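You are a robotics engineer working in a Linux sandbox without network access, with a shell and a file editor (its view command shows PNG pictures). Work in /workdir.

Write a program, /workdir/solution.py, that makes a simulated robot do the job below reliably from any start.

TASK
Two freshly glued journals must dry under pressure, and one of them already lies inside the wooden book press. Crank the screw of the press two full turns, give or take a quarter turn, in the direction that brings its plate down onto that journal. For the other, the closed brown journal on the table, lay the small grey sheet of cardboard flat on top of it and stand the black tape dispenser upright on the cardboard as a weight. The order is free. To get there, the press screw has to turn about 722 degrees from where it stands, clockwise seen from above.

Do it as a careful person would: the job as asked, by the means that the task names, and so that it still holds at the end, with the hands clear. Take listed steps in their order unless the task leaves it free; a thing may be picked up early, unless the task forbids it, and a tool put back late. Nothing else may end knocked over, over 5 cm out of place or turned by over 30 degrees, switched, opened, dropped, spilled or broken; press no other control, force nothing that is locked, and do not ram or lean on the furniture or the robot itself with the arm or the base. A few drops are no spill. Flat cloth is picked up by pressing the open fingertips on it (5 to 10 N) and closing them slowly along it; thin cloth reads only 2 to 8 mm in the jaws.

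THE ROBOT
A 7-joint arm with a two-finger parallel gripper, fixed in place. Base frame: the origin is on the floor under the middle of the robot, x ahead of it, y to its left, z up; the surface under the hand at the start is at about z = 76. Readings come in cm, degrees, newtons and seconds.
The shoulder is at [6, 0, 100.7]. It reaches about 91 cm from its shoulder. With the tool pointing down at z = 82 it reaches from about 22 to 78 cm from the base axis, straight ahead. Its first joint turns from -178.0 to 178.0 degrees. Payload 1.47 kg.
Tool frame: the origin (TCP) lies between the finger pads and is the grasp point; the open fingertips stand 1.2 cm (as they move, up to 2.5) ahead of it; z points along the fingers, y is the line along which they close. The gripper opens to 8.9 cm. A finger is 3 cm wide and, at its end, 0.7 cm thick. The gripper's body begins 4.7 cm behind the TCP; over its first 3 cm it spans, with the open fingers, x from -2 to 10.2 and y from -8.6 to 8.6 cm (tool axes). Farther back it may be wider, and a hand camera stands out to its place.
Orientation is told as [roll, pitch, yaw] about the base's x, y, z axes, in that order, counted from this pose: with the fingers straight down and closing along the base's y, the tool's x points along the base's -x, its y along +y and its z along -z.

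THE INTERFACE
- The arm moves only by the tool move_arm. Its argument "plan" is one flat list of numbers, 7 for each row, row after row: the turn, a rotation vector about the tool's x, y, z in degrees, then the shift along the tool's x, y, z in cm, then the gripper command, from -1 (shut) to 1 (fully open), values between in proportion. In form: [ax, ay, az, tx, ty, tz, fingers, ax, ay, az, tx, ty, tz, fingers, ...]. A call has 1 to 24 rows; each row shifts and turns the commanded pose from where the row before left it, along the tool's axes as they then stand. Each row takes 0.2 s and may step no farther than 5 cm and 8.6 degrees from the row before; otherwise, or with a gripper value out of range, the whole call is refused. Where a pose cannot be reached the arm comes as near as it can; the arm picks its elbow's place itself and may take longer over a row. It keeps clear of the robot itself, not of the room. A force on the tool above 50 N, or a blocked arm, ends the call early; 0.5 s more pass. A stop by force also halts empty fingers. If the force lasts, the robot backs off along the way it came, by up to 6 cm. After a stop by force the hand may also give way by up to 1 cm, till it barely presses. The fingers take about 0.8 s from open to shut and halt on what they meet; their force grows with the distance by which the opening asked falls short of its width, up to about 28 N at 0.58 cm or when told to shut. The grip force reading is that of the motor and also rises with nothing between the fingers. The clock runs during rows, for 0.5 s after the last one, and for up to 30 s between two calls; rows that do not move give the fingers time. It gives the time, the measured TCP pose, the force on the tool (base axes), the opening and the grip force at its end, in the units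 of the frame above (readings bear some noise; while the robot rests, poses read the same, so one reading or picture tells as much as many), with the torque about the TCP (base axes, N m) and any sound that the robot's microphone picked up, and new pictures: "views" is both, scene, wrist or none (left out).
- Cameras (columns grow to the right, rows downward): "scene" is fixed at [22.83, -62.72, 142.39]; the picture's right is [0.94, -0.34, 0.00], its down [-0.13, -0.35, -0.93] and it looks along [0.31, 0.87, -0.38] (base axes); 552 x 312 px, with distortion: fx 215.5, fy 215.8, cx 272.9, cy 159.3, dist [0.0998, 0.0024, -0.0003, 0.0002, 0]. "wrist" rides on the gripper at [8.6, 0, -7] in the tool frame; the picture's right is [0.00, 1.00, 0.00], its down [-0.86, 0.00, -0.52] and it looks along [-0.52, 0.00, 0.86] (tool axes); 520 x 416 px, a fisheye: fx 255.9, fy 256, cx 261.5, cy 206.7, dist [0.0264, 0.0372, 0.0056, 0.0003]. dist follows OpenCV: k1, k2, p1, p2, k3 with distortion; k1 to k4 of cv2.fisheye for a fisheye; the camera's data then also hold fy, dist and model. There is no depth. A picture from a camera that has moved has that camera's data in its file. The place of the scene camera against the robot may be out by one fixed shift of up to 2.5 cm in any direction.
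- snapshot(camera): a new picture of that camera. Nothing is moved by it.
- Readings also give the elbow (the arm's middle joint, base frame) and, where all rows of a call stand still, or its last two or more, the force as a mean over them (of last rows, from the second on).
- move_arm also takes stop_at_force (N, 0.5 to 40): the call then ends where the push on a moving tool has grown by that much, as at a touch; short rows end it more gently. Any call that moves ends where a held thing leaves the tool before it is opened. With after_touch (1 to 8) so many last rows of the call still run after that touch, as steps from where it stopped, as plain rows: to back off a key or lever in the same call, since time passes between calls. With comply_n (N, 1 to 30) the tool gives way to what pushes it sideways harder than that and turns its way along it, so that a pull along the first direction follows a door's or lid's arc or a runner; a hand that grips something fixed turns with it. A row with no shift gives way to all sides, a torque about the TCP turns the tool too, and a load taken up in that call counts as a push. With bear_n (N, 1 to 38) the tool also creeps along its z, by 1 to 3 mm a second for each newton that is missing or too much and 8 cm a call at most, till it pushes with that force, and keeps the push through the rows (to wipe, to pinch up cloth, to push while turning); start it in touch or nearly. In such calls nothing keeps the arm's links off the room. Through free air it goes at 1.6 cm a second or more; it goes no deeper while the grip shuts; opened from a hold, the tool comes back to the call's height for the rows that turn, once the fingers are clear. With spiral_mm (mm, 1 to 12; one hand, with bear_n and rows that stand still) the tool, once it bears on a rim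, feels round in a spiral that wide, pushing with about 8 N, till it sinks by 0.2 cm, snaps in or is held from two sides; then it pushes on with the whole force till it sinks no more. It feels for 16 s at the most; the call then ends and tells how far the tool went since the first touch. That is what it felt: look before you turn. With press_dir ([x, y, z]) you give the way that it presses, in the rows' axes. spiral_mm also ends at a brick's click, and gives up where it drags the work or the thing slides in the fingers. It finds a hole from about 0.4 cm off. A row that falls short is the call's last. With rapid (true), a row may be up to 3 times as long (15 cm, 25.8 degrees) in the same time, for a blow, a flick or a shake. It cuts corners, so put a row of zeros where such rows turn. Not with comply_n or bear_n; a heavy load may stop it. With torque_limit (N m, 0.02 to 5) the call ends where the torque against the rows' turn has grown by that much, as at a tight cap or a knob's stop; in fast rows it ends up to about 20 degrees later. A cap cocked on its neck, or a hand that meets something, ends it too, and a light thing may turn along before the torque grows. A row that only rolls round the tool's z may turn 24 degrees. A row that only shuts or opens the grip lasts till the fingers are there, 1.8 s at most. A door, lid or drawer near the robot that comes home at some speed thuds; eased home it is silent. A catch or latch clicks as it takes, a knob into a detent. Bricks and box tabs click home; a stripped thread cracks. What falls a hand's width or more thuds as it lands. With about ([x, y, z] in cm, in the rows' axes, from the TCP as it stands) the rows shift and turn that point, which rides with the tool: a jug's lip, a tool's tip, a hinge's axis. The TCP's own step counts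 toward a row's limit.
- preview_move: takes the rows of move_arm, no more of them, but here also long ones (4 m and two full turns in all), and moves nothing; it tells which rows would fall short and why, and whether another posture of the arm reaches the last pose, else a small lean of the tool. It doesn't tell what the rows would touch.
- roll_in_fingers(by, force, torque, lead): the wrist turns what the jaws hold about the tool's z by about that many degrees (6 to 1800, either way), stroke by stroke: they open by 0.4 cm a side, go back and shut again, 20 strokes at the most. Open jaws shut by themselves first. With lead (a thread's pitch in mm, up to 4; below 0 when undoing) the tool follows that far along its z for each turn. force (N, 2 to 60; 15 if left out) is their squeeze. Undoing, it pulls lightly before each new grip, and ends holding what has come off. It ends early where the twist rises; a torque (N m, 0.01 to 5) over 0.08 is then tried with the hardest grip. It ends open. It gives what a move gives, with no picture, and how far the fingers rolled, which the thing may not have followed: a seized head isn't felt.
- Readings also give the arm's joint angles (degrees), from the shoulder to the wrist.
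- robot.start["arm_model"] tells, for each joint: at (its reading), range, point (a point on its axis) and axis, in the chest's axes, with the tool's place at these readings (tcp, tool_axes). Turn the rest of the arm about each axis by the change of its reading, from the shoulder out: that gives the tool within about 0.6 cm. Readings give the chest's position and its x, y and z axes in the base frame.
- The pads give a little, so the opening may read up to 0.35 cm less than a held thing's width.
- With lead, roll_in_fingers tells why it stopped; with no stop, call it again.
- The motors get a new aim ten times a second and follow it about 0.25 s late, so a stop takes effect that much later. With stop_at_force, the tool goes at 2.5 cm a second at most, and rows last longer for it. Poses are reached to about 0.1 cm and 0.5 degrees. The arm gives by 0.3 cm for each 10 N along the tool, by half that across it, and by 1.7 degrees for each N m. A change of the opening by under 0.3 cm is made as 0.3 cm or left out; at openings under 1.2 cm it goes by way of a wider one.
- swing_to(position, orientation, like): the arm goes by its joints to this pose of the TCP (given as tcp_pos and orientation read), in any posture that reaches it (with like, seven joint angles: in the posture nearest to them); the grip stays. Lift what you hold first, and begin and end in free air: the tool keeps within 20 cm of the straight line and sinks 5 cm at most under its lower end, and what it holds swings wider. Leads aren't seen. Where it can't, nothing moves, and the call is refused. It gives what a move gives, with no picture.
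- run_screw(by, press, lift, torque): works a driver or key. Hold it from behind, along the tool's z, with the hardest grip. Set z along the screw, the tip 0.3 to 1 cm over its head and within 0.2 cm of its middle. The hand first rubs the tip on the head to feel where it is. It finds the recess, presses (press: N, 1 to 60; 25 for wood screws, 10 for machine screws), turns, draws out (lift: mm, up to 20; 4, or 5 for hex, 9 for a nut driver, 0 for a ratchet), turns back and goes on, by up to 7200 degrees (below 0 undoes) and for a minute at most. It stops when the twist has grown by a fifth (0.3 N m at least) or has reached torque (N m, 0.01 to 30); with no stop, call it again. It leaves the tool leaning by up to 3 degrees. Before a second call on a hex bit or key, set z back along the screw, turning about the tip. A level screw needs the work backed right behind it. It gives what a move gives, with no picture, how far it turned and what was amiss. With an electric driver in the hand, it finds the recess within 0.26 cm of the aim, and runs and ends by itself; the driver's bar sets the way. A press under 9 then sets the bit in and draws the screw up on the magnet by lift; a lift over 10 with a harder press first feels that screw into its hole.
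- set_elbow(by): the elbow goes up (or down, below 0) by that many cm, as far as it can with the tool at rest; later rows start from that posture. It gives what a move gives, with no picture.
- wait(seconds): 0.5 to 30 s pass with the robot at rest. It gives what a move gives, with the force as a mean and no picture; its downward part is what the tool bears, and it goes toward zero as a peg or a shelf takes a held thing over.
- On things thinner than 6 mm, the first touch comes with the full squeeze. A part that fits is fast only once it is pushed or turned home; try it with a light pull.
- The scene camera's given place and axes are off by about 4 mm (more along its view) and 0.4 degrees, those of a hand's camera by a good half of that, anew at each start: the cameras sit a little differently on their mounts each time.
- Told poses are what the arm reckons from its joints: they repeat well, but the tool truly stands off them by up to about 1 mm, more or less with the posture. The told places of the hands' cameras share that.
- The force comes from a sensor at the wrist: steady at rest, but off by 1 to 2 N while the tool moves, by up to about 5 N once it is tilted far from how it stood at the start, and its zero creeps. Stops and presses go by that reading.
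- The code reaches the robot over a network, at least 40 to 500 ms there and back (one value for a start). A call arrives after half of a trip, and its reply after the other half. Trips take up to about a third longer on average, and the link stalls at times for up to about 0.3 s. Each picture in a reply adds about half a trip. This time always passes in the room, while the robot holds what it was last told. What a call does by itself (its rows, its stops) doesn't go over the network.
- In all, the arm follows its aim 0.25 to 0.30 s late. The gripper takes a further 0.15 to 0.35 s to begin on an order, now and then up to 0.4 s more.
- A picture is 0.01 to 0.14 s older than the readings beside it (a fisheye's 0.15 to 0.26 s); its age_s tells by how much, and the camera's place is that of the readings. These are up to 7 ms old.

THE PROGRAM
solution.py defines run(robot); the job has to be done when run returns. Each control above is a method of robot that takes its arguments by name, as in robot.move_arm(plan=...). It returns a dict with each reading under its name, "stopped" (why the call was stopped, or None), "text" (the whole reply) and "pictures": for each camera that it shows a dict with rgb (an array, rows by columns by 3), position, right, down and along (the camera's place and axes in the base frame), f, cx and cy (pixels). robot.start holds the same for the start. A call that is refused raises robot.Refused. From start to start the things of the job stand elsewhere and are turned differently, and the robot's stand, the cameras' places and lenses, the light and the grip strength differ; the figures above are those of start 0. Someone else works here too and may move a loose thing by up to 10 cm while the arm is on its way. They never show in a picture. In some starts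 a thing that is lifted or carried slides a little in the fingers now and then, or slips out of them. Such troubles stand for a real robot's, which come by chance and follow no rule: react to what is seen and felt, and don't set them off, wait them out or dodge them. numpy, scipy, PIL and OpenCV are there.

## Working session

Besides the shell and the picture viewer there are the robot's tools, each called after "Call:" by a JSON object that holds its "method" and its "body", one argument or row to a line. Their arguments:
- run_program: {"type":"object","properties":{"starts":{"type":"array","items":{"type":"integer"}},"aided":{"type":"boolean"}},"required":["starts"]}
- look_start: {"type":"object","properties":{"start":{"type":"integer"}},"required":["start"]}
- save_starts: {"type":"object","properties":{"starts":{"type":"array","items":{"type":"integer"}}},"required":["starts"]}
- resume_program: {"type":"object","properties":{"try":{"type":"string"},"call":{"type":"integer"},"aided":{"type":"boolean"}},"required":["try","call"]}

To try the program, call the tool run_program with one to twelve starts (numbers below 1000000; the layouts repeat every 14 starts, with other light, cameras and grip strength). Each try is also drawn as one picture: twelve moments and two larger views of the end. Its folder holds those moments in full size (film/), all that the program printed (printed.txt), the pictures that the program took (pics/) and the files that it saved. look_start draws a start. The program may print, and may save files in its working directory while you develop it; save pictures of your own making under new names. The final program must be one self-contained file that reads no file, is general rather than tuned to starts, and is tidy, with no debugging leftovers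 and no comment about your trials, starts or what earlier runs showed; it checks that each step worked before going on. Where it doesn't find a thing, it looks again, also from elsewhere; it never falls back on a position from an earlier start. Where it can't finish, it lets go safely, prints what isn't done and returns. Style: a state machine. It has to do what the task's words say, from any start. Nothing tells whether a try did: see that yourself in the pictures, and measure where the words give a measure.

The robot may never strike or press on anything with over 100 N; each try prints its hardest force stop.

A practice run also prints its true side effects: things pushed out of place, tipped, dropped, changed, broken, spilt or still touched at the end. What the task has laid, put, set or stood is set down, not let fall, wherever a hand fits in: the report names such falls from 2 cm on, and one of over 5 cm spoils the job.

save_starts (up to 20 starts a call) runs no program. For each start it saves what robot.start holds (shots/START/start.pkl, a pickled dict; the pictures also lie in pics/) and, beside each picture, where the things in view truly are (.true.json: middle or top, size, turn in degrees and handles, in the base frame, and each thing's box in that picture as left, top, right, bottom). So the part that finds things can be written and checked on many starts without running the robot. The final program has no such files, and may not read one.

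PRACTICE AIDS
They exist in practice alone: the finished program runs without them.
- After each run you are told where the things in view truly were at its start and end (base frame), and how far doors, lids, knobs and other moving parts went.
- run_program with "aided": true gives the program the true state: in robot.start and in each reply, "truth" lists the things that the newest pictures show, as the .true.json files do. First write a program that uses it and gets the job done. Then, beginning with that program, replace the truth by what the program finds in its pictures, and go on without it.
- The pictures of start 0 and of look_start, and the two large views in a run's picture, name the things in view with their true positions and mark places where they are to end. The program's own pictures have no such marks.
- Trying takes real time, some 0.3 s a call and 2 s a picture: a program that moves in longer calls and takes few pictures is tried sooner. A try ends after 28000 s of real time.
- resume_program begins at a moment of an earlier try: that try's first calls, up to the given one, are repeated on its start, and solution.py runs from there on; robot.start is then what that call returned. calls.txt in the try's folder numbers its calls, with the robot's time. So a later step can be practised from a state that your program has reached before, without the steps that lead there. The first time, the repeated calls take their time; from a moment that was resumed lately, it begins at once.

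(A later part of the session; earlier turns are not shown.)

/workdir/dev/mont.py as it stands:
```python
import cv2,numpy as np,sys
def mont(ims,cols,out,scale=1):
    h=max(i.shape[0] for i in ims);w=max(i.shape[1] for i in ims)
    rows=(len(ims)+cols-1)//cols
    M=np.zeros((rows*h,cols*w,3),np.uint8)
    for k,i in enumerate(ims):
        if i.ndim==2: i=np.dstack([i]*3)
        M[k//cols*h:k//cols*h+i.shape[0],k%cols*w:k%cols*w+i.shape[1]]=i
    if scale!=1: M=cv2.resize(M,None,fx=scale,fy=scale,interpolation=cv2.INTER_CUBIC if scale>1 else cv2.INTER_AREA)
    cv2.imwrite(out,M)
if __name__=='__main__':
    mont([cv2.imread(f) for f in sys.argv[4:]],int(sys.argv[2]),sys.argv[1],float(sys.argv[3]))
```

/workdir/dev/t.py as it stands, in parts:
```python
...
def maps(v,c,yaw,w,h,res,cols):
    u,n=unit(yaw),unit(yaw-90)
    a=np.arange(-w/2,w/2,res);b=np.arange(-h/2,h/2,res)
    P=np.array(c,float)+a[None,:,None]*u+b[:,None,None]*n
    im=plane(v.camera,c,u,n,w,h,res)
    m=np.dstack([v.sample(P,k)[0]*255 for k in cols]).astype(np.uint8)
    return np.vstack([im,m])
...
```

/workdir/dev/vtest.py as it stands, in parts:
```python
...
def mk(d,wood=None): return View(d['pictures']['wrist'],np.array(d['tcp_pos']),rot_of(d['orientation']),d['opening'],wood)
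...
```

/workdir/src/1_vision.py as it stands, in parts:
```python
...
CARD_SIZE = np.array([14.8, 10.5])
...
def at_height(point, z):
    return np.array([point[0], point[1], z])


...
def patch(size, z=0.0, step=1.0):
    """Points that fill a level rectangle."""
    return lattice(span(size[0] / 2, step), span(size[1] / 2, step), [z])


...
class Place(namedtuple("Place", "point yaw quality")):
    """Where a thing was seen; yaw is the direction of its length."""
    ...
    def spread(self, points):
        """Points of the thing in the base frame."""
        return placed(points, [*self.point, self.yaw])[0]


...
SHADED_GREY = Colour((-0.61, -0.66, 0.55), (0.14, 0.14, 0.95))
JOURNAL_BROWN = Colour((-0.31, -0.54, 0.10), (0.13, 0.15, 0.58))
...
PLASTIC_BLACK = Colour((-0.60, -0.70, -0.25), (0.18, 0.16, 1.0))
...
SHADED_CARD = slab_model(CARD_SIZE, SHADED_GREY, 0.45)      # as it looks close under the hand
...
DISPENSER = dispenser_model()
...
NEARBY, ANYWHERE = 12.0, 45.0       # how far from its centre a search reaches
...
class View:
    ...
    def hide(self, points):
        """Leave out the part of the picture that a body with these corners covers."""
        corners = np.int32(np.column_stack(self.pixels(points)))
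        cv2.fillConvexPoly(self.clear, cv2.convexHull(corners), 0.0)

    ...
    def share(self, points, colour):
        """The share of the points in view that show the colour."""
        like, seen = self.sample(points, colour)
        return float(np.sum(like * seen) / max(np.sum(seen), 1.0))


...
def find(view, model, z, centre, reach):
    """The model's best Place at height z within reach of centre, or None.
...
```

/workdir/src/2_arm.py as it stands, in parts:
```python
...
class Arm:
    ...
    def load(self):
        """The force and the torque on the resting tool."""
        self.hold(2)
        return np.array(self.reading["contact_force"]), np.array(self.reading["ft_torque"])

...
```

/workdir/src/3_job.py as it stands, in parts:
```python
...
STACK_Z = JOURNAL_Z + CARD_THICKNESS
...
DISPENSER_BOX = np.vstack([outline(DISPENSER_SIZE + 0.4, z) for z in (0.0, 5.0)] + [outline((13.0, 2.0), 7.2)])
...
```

```bash
cd /workdir && cat dev/dbg.py dev/sum.py dev/show.py dev/build.sh; ls runs/010_start8; awk 'NR>=0' runs/010_start8/log.txt | grep -n "" | sed -n '120,175p' | cut -c1-220
```

```text
# ---- development logging only
import sys as _sys, time as _time
_log=open('log.txt','w')
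def _w(*a): print(*a,file=_log,flush=True)
_pics=[]
class _Spy:
    def __init__(s,r): s.r=r; s.start=r.start; s.Refused=r.Refused; s.n=0; s.prev={}
    def __getattr__(s,k):
        def f(**kw):
            s.n+=1
            fr=_sys._getframe(1); who=[]
            while fr:
                if fr.f_code.co_name not in('run','run_part','_run','follow','travel','f','<module>','hold') and fr.f_code.co_filename==f.__code__.co_filename: who.append(fr.f_code.co_name)
                fr=fr.f_back
            r=getattr(s.r,k)(**kw); tr=''
            for t in r.get('truth',[]):
                n={'grey board':'C','tape dispenser':'D','sewn journal':'J','press screw':'S'}.get(t['name'])
                if not n or (n=='J' and t['centre'][0]>70): continue
                v=t['now']-1278 if n=='S' else (t['centre'],t['yaw'],t['tilt'],t['foot_top_z'][0])
                if s.prev.get(n)!=v: tr+=f' {n}{v}'
                s.prev[n]=v
            if 'tcp_pos' in r: _w(s.n,'/'.join(who[::-1]),'t',r['t'],np.round(r['tcp_pos'],1).tolist(),'F',r['contact_force'],'op',r['opening'],(r['stopped'] or '')[:90],tr)
            if r.get('pictures'): _pics.append((s.n,r))
            return r
        return f
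_find=find
def find(view,model,z,centre,reach):
    p=_find(view,model,z,centre,reach)
    n=[k for k,v in globals().items() if v is model][0]
    _w('     find',n,round(z,1),reach,p and (np.round(p.point[:2],1).tolist(),round(p.yaw,1),round(float(p.quality),2)))
    return p
def run(robot):
    try: Job(_Spy(robot)).run()
    finally: pickle.dump(_pics,open('pics.pkl','wb'))
import pickle
import sys,re,glob
# condensed log: stops, truth changes and failed finds
for d in sys.argv[1:]:
    print('==',d)
    for l in open(f'runs/{d}/log.txt'):
        l=l.rstrip().replace('the force on the tool changed by as much as was asked; the commanded po','touch')
        if l.startswith('     find'): continue
        if 'stopped' in l or re.search(r' [CDJS][\(\-0-9]',l):
            l=re.sub(r'(\.\d)\d{5,}',r'\1',l); l=re.sub(r' t [\d.]+','',l).replace(', ',',')
            print(l[:220])
import sys,pickle; sys.path.insert(0,'dev')
from mont import mont
P=dict(pickle.load(open(f'runs/{sys.argv[1]}/pics.pkl','rb')))
mont([P[int(n)]['pictures']['wrist']['rgb'][:,:,::-1] for n in sys.argv[2:]],3,'pics/m.png',.8)
#!/bin/bash
cd /workdir; cat src/1_vision.py src/2_arm.py src/3_job.py > solution.py
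for x in "$@"; do cat dev/$x.py >> solution.py; done
python3 -m py_compile solution.py
calls.txt
film
film.png
log.txt
pics
pics.pkl
printed.txt
solution.py
120:93 set_dispenser t 241.3 [35.0, 18.6, 83.3] F [-0.4, 0.2, -6.8] op 5.8   D([34.7, 18.6, 83.3], -3.0, 1, 79.6)
121:94 set_dispenser t 242.3 [34.9, 19.9, 83.4] F [-0.6, 0.2, -6.7] op 5.8   D([34.5, 19.9, 83.3], -2.0, 1, 79.6)
122:95 set_dispenser/feel t 245.3 [34.9, 19.9, 82.1] F [-0.7, -0.1, -6.5] op 5.8 stopped in row 12: the force on the tool changed by as much as was asked; the commanded po  D([34.5, 19.9, 82.1], -2.0, 0, 78.4)
123:96 set_dispenser t 247.3 [34.9, 19.9, 82.1] F [0.7, 0.6, -3.4] op 5.8  
124:97 set_dispenser/grip t 249.2 [34.9, 19.8, 82.0] F [-0.5, 0.2, -0.9] op 8.16   D([34.5, 19.9, 82.0], -2.0, 0, 78.4)
125:98 set_dispenser/move t 251.0 [34.9, 19.9, 89.0] F [-0.4, -0.1, -0.8] op 8.16  
126:99 inspect_stack/locate/look_over/rise/move t 252.3 [34.9, 19.9, 97.1] F [-0.7, 0.1, -0.9] op 8.16  
127:100 inspect_stack/locate/look_over/look_down/move t 254.3 [30.1, 16.4, 98.8] F [-0.3, 0.4, -1.3] op 8.16  
128:101 inspect_stack/locate/look_over/look_down/look t 255.3 [30.1, 16.5, 98.9] F [-0.6, 1.0, -1.1] op 8.16  
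129:     find DISPENSER 76.0 12.0 ([32.5, 20.6], 177.4, 0.7)
130:     find DISPENSER 78.4 12.0 ([34.7, 20.4], 358.0, 0.84)
131:     find CARD 76.2 12.0 ([37.0, 19.3], -2.5, 0.62)
132:     find CARD 78.4 12.0 None
133:     find JOURNAL 78.2 12.0 ([35.3, 20.1], 177.4, 0.85)
134:102 take_dispenser/locate/look_over/look_down/move t 257.4 [29.4, 16.6, 99.0] F [-0.5, 0.4, -0.7] op 8.16  
135:103 take_dispenser/locate/look_over/look_down/look t 258.4 [29.4, 16.5, 99.0] F [-0.6, 0.5, -0.8] op 8.16  
136:     find DISPENSER 76.0 12.0 ([32.7, 20.6], 177.5, 0.69)
137:     find DISPENSER 78.4 12.0 ([33.6, 20.4], 179.3, 0.82)
138:104 take_dispenser/grip t 260.1 [29.4, 16.5, 99.0] F [-0.4, 0.5, -0.7] op 8.16  
139:105 take_dispenser t 262.3 [33.5, 20.4, 89.4] F [-0.9, 0.0, -0.5] op 8.16  
140:106 take_dispenser/look t 263.3 [33.5, 20.3, 89.4] F [-0.7, 0.3, -0.8] op 8.16  
141:     find DISPENSER 76.0 12.0 ([35.5, 20.2], 359.3, 0.62)
142:     find DISPENSER 78.4 12.0 ([35.0, 20.2], -3.1, 0.72)
143:107 take_dispenser t 265.1 [35.0, 20.2, 89.4] F [-0.9, 0.1, -0.8] op 8.16  
144:108 take_dispenser/look t 266.0 [35.0, 20.2, 89.4] F [-0.8, 0.3, -0.7] op 8.16  
145:     find DISPENSER 76.0 12.0 ([35.5, 20.2], 357.4, 0.63)
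146:     find DISPENSER 78.4 12.0 ([35.5, 20.1], -2.5, 0.72)
147:109 take_dispenser/move t 267.6 [35.6, 20.1, 88.4] F [-0.6, 0.2, -0.9] op 8.16  
148:110 take_dispenser/feel t 271.3 [35.6, 20.1, 81.4] F [-0.3, 0.2, -1.1] op 8.16  
149:111 take_dispenser/load t 272.8 [35.6, 20.1, 81.4] F [-0.5, 0.2, -1.0] op 8.16  
150:112 take_dispenser/grip t 275.0 [35.6, 20.1, 81.4] F [-0.7, 0.1, -0.5] op 5.84   C([34.9, 19.5, 78.3], -93.0, 0, 78.2) D([34.6, 20.1, 82.0], -2.0, 0, 78.4)
151:113 take_dispenser/move t 276.8 [35.6, 20.1, 82.4] F [-0.7, 0.3, -7.5] op 5.84   C([34.8, 19.5, 78.3], -93.0, 0, 78.2) D([34.5, 20.2, 83.0], -2.0, 1, 79.3)
152:114 take_dispenser/load t 277.9 [35.6, 20.1, 82.4] F [-0.6, 0.3, -7.2] op 5.84  
153:115 set_dispenser t 279.3 [37.0, 19.2, 83.1] F [-0.9, 0.4, -7.0] op 5.8   D([35.9, 19.3, 83.4], -3.0, 2, 79.6)
154:116 set_dispenser/feel t 282.2 [37.0, 19.3, 81.8] F [-0.3, 0.1, -7.2] op 5.8 stopped in row 11: the force on the tool changed by as much as was asked; the commanded po  D([35.9, 19.4, 82.2], -3.0, 1, 78.5)
155:117 set_dispenser t 284.2 [37.0, 19.3, 81.7] F [0.7, 0.3, -1.6] op 5.8   C([34.7, 19.5, 78.3], -93.0, 0, 78.2) D([35.9, 19.4, 82.1], -3.0, 0, 78.4)
156:118 set_dispenser/grip t 286.3 [37.0, 19.3, 81.7] F [-0.8, 0.1, -0.5] op 8.16   C([34.7, 19.4, 78.3], -93.0, 0, 78.2) D([35.9, 19.3, 82.0], -3.0, 0, 78.4)
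157:119 set_dispenser/move t 288.1 [36.9, 19.3, 88.6] F [-0.5, 0.2, -0.7] op 8.16  
158:120 inspect_stack/locate/look_over/rise/move t 289.5 [36.9, 19.2, 97.0] F [-0.6, -0.1, -0.9] op 8.16  
159:121 inspect_stack/locate/look_over/look_down/move t 291.4 [29.9, 16.4, 98.9] F [-0.8, 0.5, -1.0] op 8.16  
160:122 inspect_stack/locate/look_over/look_down/look t 292.4 [30.0, 16.5, 99.0] F [-0.5, 0.5, -0.8] op 8.16  
161:     find DISPENSER 76.0 12.0 ([35.7, 19.9], 176.8, 0.68)
162:     find DISPENSER 78.4 12.0 ([35.9, 19.8], -3.1, 0.83)
163:     find CARD 76.2 12.0 None
164:     find CARD 78.4 12.0 None
165:     find JOURNAL 78.2 12.0 ([35.3, 20.1], 177.4, 0.84)
166:123 take_dispenser/locate/look_over/look_down/move t 294.5 [30.6, 16.2, 99.1] F [-0.3, 0.5, -0.8] op 8.16  
167:124 take_dispenser/locate/look_over/look_down/look t 295.4 [30.6, 16.2, 99.1] F [-0.4, 0.4, -0.7] op 8.16  
168:     find DISPENSER 76.0 12.0 ([34.0, 20.1], 176.2, 0.68)
169:     find DISPENSER 78.4 12.0 ([36.0, 19.8], 356.7, 0.83)
170:125 take_dispenser/grip t 297.2 [30.6, 16.2, 99.1] F [-0.5, 0.4, -0.8] op 8.16  
171:126 take_dispenser t 299.4 [36.0, 19.8, 89.4] F [-0.6, 0.8, -0.5] op 8.16  
172:127 take_dispenser/look t 300.4 [36.0, 19.8, 89.3] F [-0.7, 0.2, -0.6] op 8.16  
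173:     find DISPENSER 76.0 12.0 ([36.3, 19.6], 356.8, 0.61)
174:     find DISPENSER 78.4 12.0 ([36.3, 19.5], -3.8, 0.73)
175:128 take_dispenser/move t 301.9 [36.3, 19.6, 88.4] F [-0.8, 0.2, -0.4] op 8.16  
```

```bash
cd /workdir && python3 dev/show.py 010_start8 101 122 106; grep -n "look t" runs/010_start8/log.txt | cut -c1-90 | sed -n '10,24p'; cat dev/mont.py dev/t.py; cat dev/vtest.py
```

```text
64:50 slide_card/press_card/confirm/look t 147.6 [51.6, 38.1, 77.5] F [0.0, 0.1, -0.3] op 
67:52 slide_card/drag_card/look t 153.6 [25.5, 46.9, 77.4] F [0.0, -1.0, 7.1] op 8.92  
70:54 slide_card/drag_card/look t 156.2 [21.3, 46.6, 77.4] F [1.1, 0.2, 4.9] op 8.92  
75:58 take_card/locate/look_over/look_down/look t 163.2 [20.1, 41.0, 99.0] F [-0.8, 0.4, -
80:62 take_card/look t 171.7 [10.4, 47.2, 89.0] F [0.1, 1.4, -0.5] op 2.96  
88:69 lay_card/look t 189.4 [35.7, 24.9, 83.9] F [0.2, -1.1, -0.9] op 0.23  
101:81 inspect_stack/locate/look_over/look_down/look t 213.9 [30.0, 16.4, 99.0] F [-0.7, 0
108:83 take_dispenser/locate/look_over/look_down/look t 219.7 [32.8, -8.0, 99.0] F [-0.3, 
112:86 take_dispenser/look t 224.1 [37.6, -10.0, 87.1] F [-0.7, 0.4, -0.9] op 8.2  
128:101 inspect_stack/locate/look_over/look_down/look t 255.3 [30.1, 16.5, 98.9] F [-0.6, 
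135:103 take_dispenser/locate/look_over/look_down/look t 258.4 [29.4, 16.5, 99.0] F [-0.6,
140:106 take_dispenser/look t 263.3 [33.5, 20.3, 89.4] F [-0.7, 0.3, -0.8] op 8.16  
144:108 take_dispenser/look t 266.0 [35.0, 20.2, 89.4] F [-0.8, 0.3, -0.7] op 8.16  
160:122 inspect_stack/locate/look_over/look_down/look t 292.4 [30.0, 16.5, 99.0] F [-0.5, 
167:124 take_dispenser/locate/look_over/look_down/look t 295.4 [30.6, 16.2, 99.1] F [-0.4,
import cv2,numpy as np,sys
def mont(ims,cols,out,scale=1):
    h=max(i.shape[0] for i in ims);w=max(i.shape[1] for i in ims)
    rows=(len(ims)+cols-1)//cols
    M=np.zeros((rows*h,cols*w,3),np.uint8)
    for k,i in enumerate(ims):
        if i.ndim==2: i=np.dstack([i]*3)
        M[k//cols*h:k//cols*h+i.shape[0],k%cols*w:k%cols*w+i.shape[1]]=i
    if scale!=1: M=cv2.resize(M,None,fx=scale,fy=scale,interpolation=cv2.INTER_CUBIC if scale>1 else cv2.INTER_AREA)
    cv2.imwrite(out,M)
if __name__=='__main__':
    mont([cv2.imread(f) for f in sys.argv[4:]],int(sys.argv[2]),sys.argv[1],float(sys.argv[3]))
import sys; sys.path.insert(0,'dev')
from vtest import *; from mont import mont; from cam import plane
L=lambda s:pickle.load(open(f'runs/008_start{s}/data.pkl','rb'))
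def maps(v,c,yaw,w,h,res,cols):
    u,n=unit(yaw),unit(yaw-90)
    a=np.arange(-w/2,w/2,res);b=np.arange(-h/2,h/2,res)
    P=np.array(c,float)+a[None,:,None]*u+b[:,None,None]*n
    im=plane(v.camera,c,u,n,w,h,res)
    m=np.dstack([v.sample(P,k)[0]*255 for k in cols]).astype(np.uint8)
    return np.vstack([im,m])
if __name__=='__main__':
  ims=[]
  for s,n in[(13,'top'),(2,'top'),(8,'press')]:
    D=L(s); v=mk(D[n],mk(D['survey']).wood); pv=D[n]['known']['press screw']['pivot']
    ims.append(maps(v,at_height(pv,94.1),90,42,18,.1,[STEEL,IRON_GREEN,HANDLE_BROWN]))
  for s,n in[(23,'survey'),(7,'survey'),(8,'survey'),(3,'disp'),(2,'dhover'),(6,'dhover')]:
    D=L(s); v=mk(D[n],mk(D['survey']).wood); t=D[n]['known']['tape dispenser']
    ims.append(maps(v,at_height(t['centre'],80.5),t['yaw'],28,12,1/15,[PLASTIC_BLACK,TAPE_YELLOW,WOOD]))
  mont(ims,3,'pics/m.png')
import sys,pickle,glob,json,os,time; sys.path.insert(0,'dev')
exec(open('src/1_vision.py').read())
from base import rot_of
np.set_printoptions(precision=2,suppress=True,linewidth=170)
def mk(d,wood=None): return View(d['pictures']['wrist'],np.array(d['tcp_pos']),rot_of(d['orientation']),d['opening'],wood)
out={}
def rec(k,s,pl,c,yaw,per=180):
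    if pl is None: print('MISS',k,s); return
    e=[*(pl.point[:2]-c[:2]),wrap(pl.yaw-yaw,per),pl.quality,pl.point[2]]
    if np.hypot(*e[:2])>1.2 or abs(e[2])>8: print('BAD',k,s,np.array(e)); return
    out.setdefault(k,[]).append(e)
def three(v,K,s,n,which='bjd'):
    if 'b' in which: t=K['grey board']; rec('card '+n,s,find(v,CARD,76.2,[42,12],45),t['centre'],t['yaw']+90)
    if 'j' in which: t=K['sewn journal']; rec('journal '+n,s,find(v,JOURNAL,78.2,[42,12],45),t['centre'],t['yaw']+90)
    if 'd' in which: t=K['tape dispenser']; rec('disp '+n,s,find(v,DISPENSER,76,[42,12],45),t['centre'],t['yaw'])
if __name__=='__main__':
  t0=time.time()
  for f in sorted(glob.glob('runs/008_start*/data.pkl')):
    D=pickle.load(open(f,'rb')); s=f.split('/')[1]; w=mk(D['survey']).wood; V={n:mk(d,w) for n,d in D.items()}
    for d in D.values(): d['known']['sewn journal']=D['survey']['known']['sewn journal']
    for n,wh in dict(survey='bjd',board='b',hover='b',journal='j',disp='d',dhover='d').items(): three(V[n],D[n]['known'],s,n,wh)
    pv=D['top']['known']['press screw']['pivot']
    for n in('press','top'):
        b=find(V[n],BEAM,94.1,[70,0],30); rec('beam '+n,s,b,pv,90)
    rec('crank',s,find_crank([V['press'],V['top']],b.point),pv,72,360)
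    for n in('survey','edge'):
        e=find_desk_edge(V[n],np.arange(30,66.,1))
        if e is None: print('MISS edge',n,s)
        else: out.setdefault('edge '+n,[]).append([e[0]+45*e[1]-pv[0]+54.5,e[1]])
  print(time.time()-t0)
  if len(sys.argv)>1:
   for s in sorted(int(x) for x in os.listdir('shots')):
    d=pickle.load(open(f'shots/{s}/start.pkl','rb')); K={}
    for k in ('scene','wrist'):
        for t in json.load(open(f'shots/{s}/pics/000_{k}.true.json'))['things']: K[t['name']]=t
    three(mk(d),K,s,'start')
  for k,v in sorted(out.items()): print(k.ljust(16),*np.percentile(np.array(v),[0,50,100],axis=0).T)
  from mont import mont
  im=D['dhover']['pictures']['wrist']['rgb'][:,:,::-1].copy(); im[V['dhover'].clear==0,1]+=60; cv2.imwrite('pics/m.png',im)
```

View /workdir/pics/m.png

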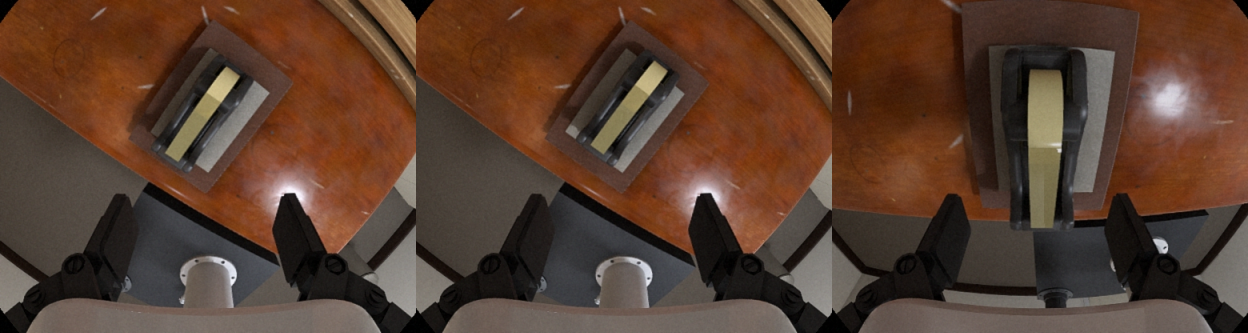

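```bash
cd /workdir && cat > dev/t2.py <<'E'
import sys; sys.path.insert(0,'dev')
from t import *
exec(open('src/2_arm.py').read()); exec(open('src/3_job.py').read())
run=sys.argv[1]
P=pickle.load(open(f'runs/{run}/pics.pkl','rb'))
w=mk(P[0][1]).wood
ims=[]
for n,r in P:
    K={t['name']:t for t in r['truth'] if not (t['name']=='sewn journal' and t['centre'][0]>70)}
    if not {'tape dispenser','sewn journal'}<=set(K): continue
    D=K['tape dispenser']
    if D['foot_top_z'][0]<78 : continue
    v=mk(r,w); J=K['sewn journal']
    d=find(v,DISPENSER,STACK_Z,J['centre'],NEARBY)
    v.hide(d.spread(DISPENSER_BOX))
    c=find(v,SHADED_CARD,STACK_Z,J['centre'],NEARBY)
    j=Place(at_height(J['centre'],STACK_Z),J['yaw']+90,1)
    C=K.get('grey board')
    print(n,np.round(r['tcp_pos']),'D',d.point[:2]-D['centre'][:2],round(d.yaw),'C',c and (c.point[:2]-(C or J)['centre'][:2],round(c.yaw),round(c.quality,2)),C is not None,'share',round(v.share(j.spread(patch(CARD_SIZE,step=.5)),SHADED_GREY),2))
    ims.append(maps(v,j.point,j.yaw,30,20,.1,[SHADED_GREY,JOURNAL_BROWN,PLASTIC_BLACK]))
mont(ims[:10],5,'pics/m.png')
E
python3 dev/t2.py 010_start8
```

```text
101 [30. 16. 99.] D [0.13 0.5 ] -2 C (array([0.13, 0.55]), 178, np.float64(0.63)) True share 0.71
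103 [29. 17. 99.] D [-0.9  0.5] 179 C (array([0.33, 0.41]), 178, np.float64(0.69)) True share 0.68
106 [34. 20. 89.] D [0.5  0.27] -3 C (array([0.6 , 0.18]), -2, np.float64(0.63)) True share 0.67
108 [35. 20. 89.] D [1.07 0.2 ] -2 C (array([0.95, 0.17]), -2, np.float64(0.64)) True share 0.67
122 [30. 16. 99.] D [0.03 0.55] 357 C (array([0.1 , 0.47]), 177, np.float64(0.64)) True share 0.55
124 [31. 16. 99.] D [0.1  0.55] 357 C (array([0.02, 0.48]), 177, np.float64(0.63)) True share 0.56
127 [36. 20. 89.] D [0.33 0.4 ] -1 C (array([1.5 , 0.23]), 176, np.float64(0.53)) True share 0.64
164 [30. 17. 99.] D [0.1 0.5] 356 C (array([0.3, 0.5]), 177, np.float64(0.62)) True share 0.63
166 [29. 17. 99.] D [0.15 0.5 ] 356 C (array([0.12, 0.53]), 177, np.float64(0.62)) True share 0.6
169 [34. 21. 89.] D [1.  0.2] 356 C (array([0.63, 0.15]), 177, np.float64(0.65)) True share 0.71
183 [30. 16. 99.] D [-0.92  0.48] 177 C (array([-0.05,  0.55]), 176, np.float64(0.59)) True share 0.49
185 [29. 17. 99.] D [0.07 0.48] 357 C (array([0.02, 0.48]), 177, np.float64(0.64)) True share 0.5
188 [36. 20. 89.] D [0.4  0.18] -3 C (array([0.67, 0.3 ]), -4, np.float64(0.52)) True share 0.37
221 [30. 17. 99.] D [0.12 0.5 ] -4 C (array([0.08, 0.43]), 176, np.float64(0.63)) True share 0.64
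```

View /workdir/pics/m.png

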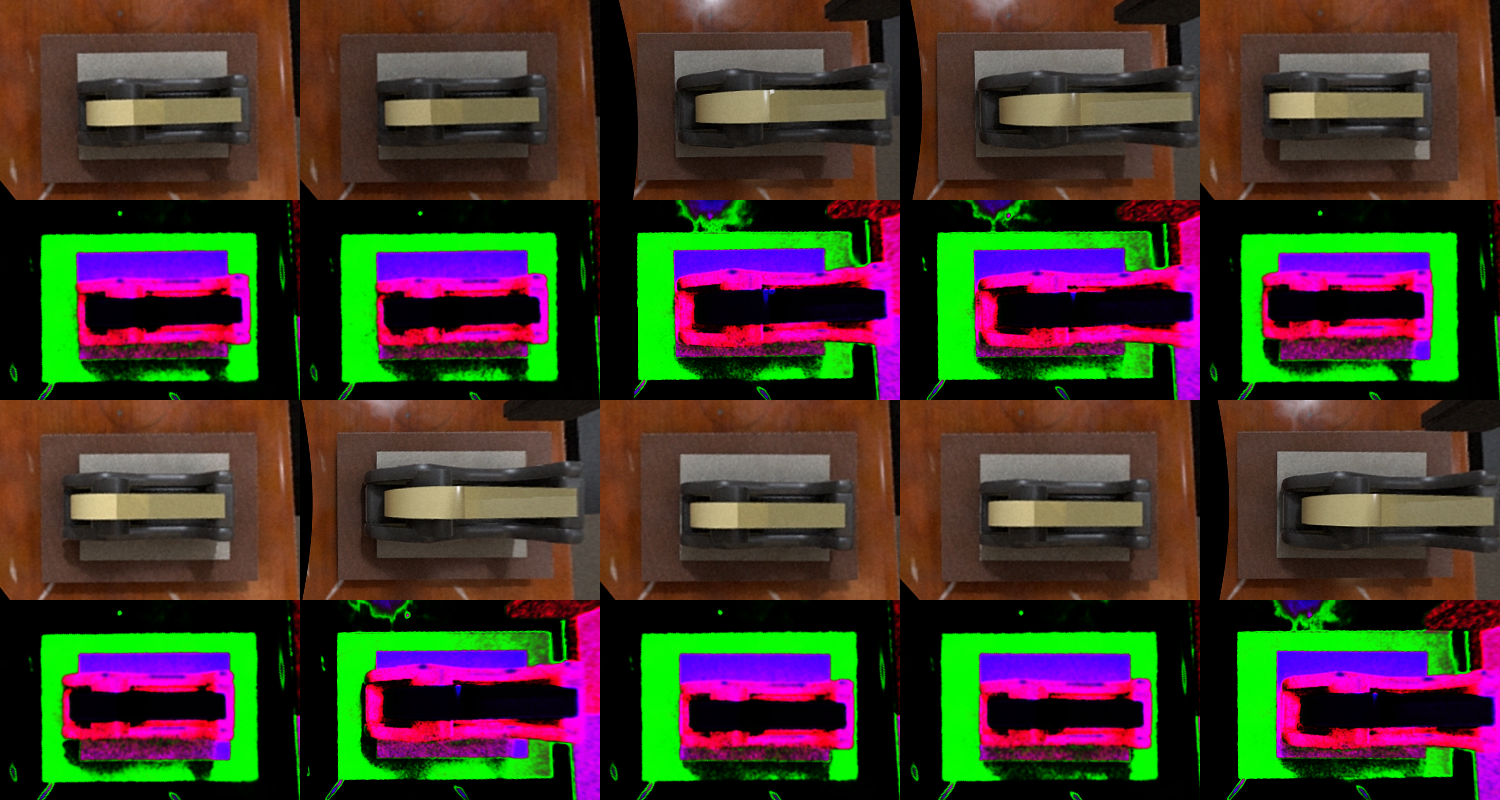

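```bash
cd /workdir && cat dev/ed.py dev/list.py && python3 - <<'E'
import json
for s in range(14):
    K={}
    for k in ('scene','wrist'):
        for t in json.load(open(f'shots/{s}/pics/000_{k}.true.json'))['things']:
            if t['name']=='sewn journal' and t['centre'][0]>70: continue
            K[t['name']]=t
    f=lambda n,o=0:(K[n]['centre'][:2],K[n]['yaw']+o) if n in K else None
    print(s,'J',f('sewn journal',90),'D',f('tape dispenser'),'C',f('grey board',90),K['press screw']['pivot'][:2])
E
```

```text
class F:
    def __init__(s,p): s.p='/workdir/src/'+p; s.s=open(s.p).read()
    def rep(s,a,b):
        assert s.s.count(a)==1,(s.s.count(a),a); s.s=s.s.replace(a,b); return s
    def between(s,a,b,new):
        assert s.s.count(a)==1,(s.s.count(a),a); i=s.s.index(a); j=s.s.index(b,i); s.s=s.s[:i]+new+s.s[j:]; return s
    def save(s): open(s.p,'w').write(s.s)
import pickle,json,numpy as np,sys,glob,os
for s in sorted(int(x) for x in os.listdir('shots')):
    d=pickle.load(open(f'shots/{s}/start.pkl','rb'))
    th={}
    for c in ('scene','wrist'):
        for t in json.load(open(f'shots/{s}/pics/000_{c}.true.json'))['things']: th[t['name']]=t
    print('==',s,'tcp',d['tcp_pos'],d['orientation'],'chest',d['chest position'],'cam',d['pictures']['scene']['position'],d['pictures']['scene']['f'],d['pictures']['scene']['rgb'].shape,d['pictures']['wrist']['f'],d['pictures']['wrist']['rgb'].shape, d['joint angles'])
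    for n,t in th.items():
        print('   ',n,{k:v for k,v in t.items() if k not in('name','box','moves','shut_open')})
0 J ([29.3, 23.3], 1.0) D ([39.9, 3.4], -106.0) C ([50.4, 28.7], 3.0) [74.5, -0.5]
1 J ([43.3, 6.5], 4.0) D ([48.2, -13.2], 65.0) C ([57.6, 38.0], 1.0) [79.5, -0.5]
2 J ([43.0, 9.0], 0.0) D ([30.1, -7.9], -149.0) C ([51.7, 28.6], -48.0) [74.5, -0.5]
3 J ([45.6, 7.9], -83.0) D ([30.6, -13.2], 70.0) C ([50.3, 28.8], 168.0) [74.5, -5.5]
4 J ([35.8, 12.9], 183.0) D ([34.1, -8.9], -174.0) C ([61.3, 35.3], 261.0) [79.5, -0.5]
5 J ([36.5, 7.2], 182.0) D ([38.0, -14.2], 4.0) C ([55.9, 39.2], 20.0) [79.5, -0.5]
6 J ([24.9, 8.7], 267.0) D ([42.7, -0.3], -108.0) C ([50.5, 28.8], 161.0) [74.5, -0.5]
7 J ([29.9, 8.5], 84.0) D ([31.2, -11.0], -12.0) C ([53.8, 33.1], -3.0) [74.5, -5.5]
8 J ([35.2, 19.4], 177.0) D ([38.1, -10.5], -18.0) C ([51.6, 37.5], 20.0) [74.5, -0.5]
9 J ([48.0, -1.0], 0.0) D ([36.0, -20.4], 1.0) C ([56.9, 20.1], 96.0) [79.5, -10.5]
10 J ([28.7, 18.1], 175.0) D ([41.7, -7.6], -42.0) C ([54.1, 32.8], 264.0) [74.5, -0.5]
11 J ([43.0, 4.0], 0.0) D ([37.4, -9.3], 3.0) C ([52.4, 25.1], 36.0) [74.5, -5.5]
12 J ([34.3, 1.1], 178.0) D ([29.5, -16.4], 27.0) C ([49.1, 34.9], -9.0) [74.5, -5.5]
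13 J ([34.8, 17.9], 269.0) D ([26.8, -2.8], 75.0) C ([54.1, 28.8], -80.0) [74.5, -5.5]
```

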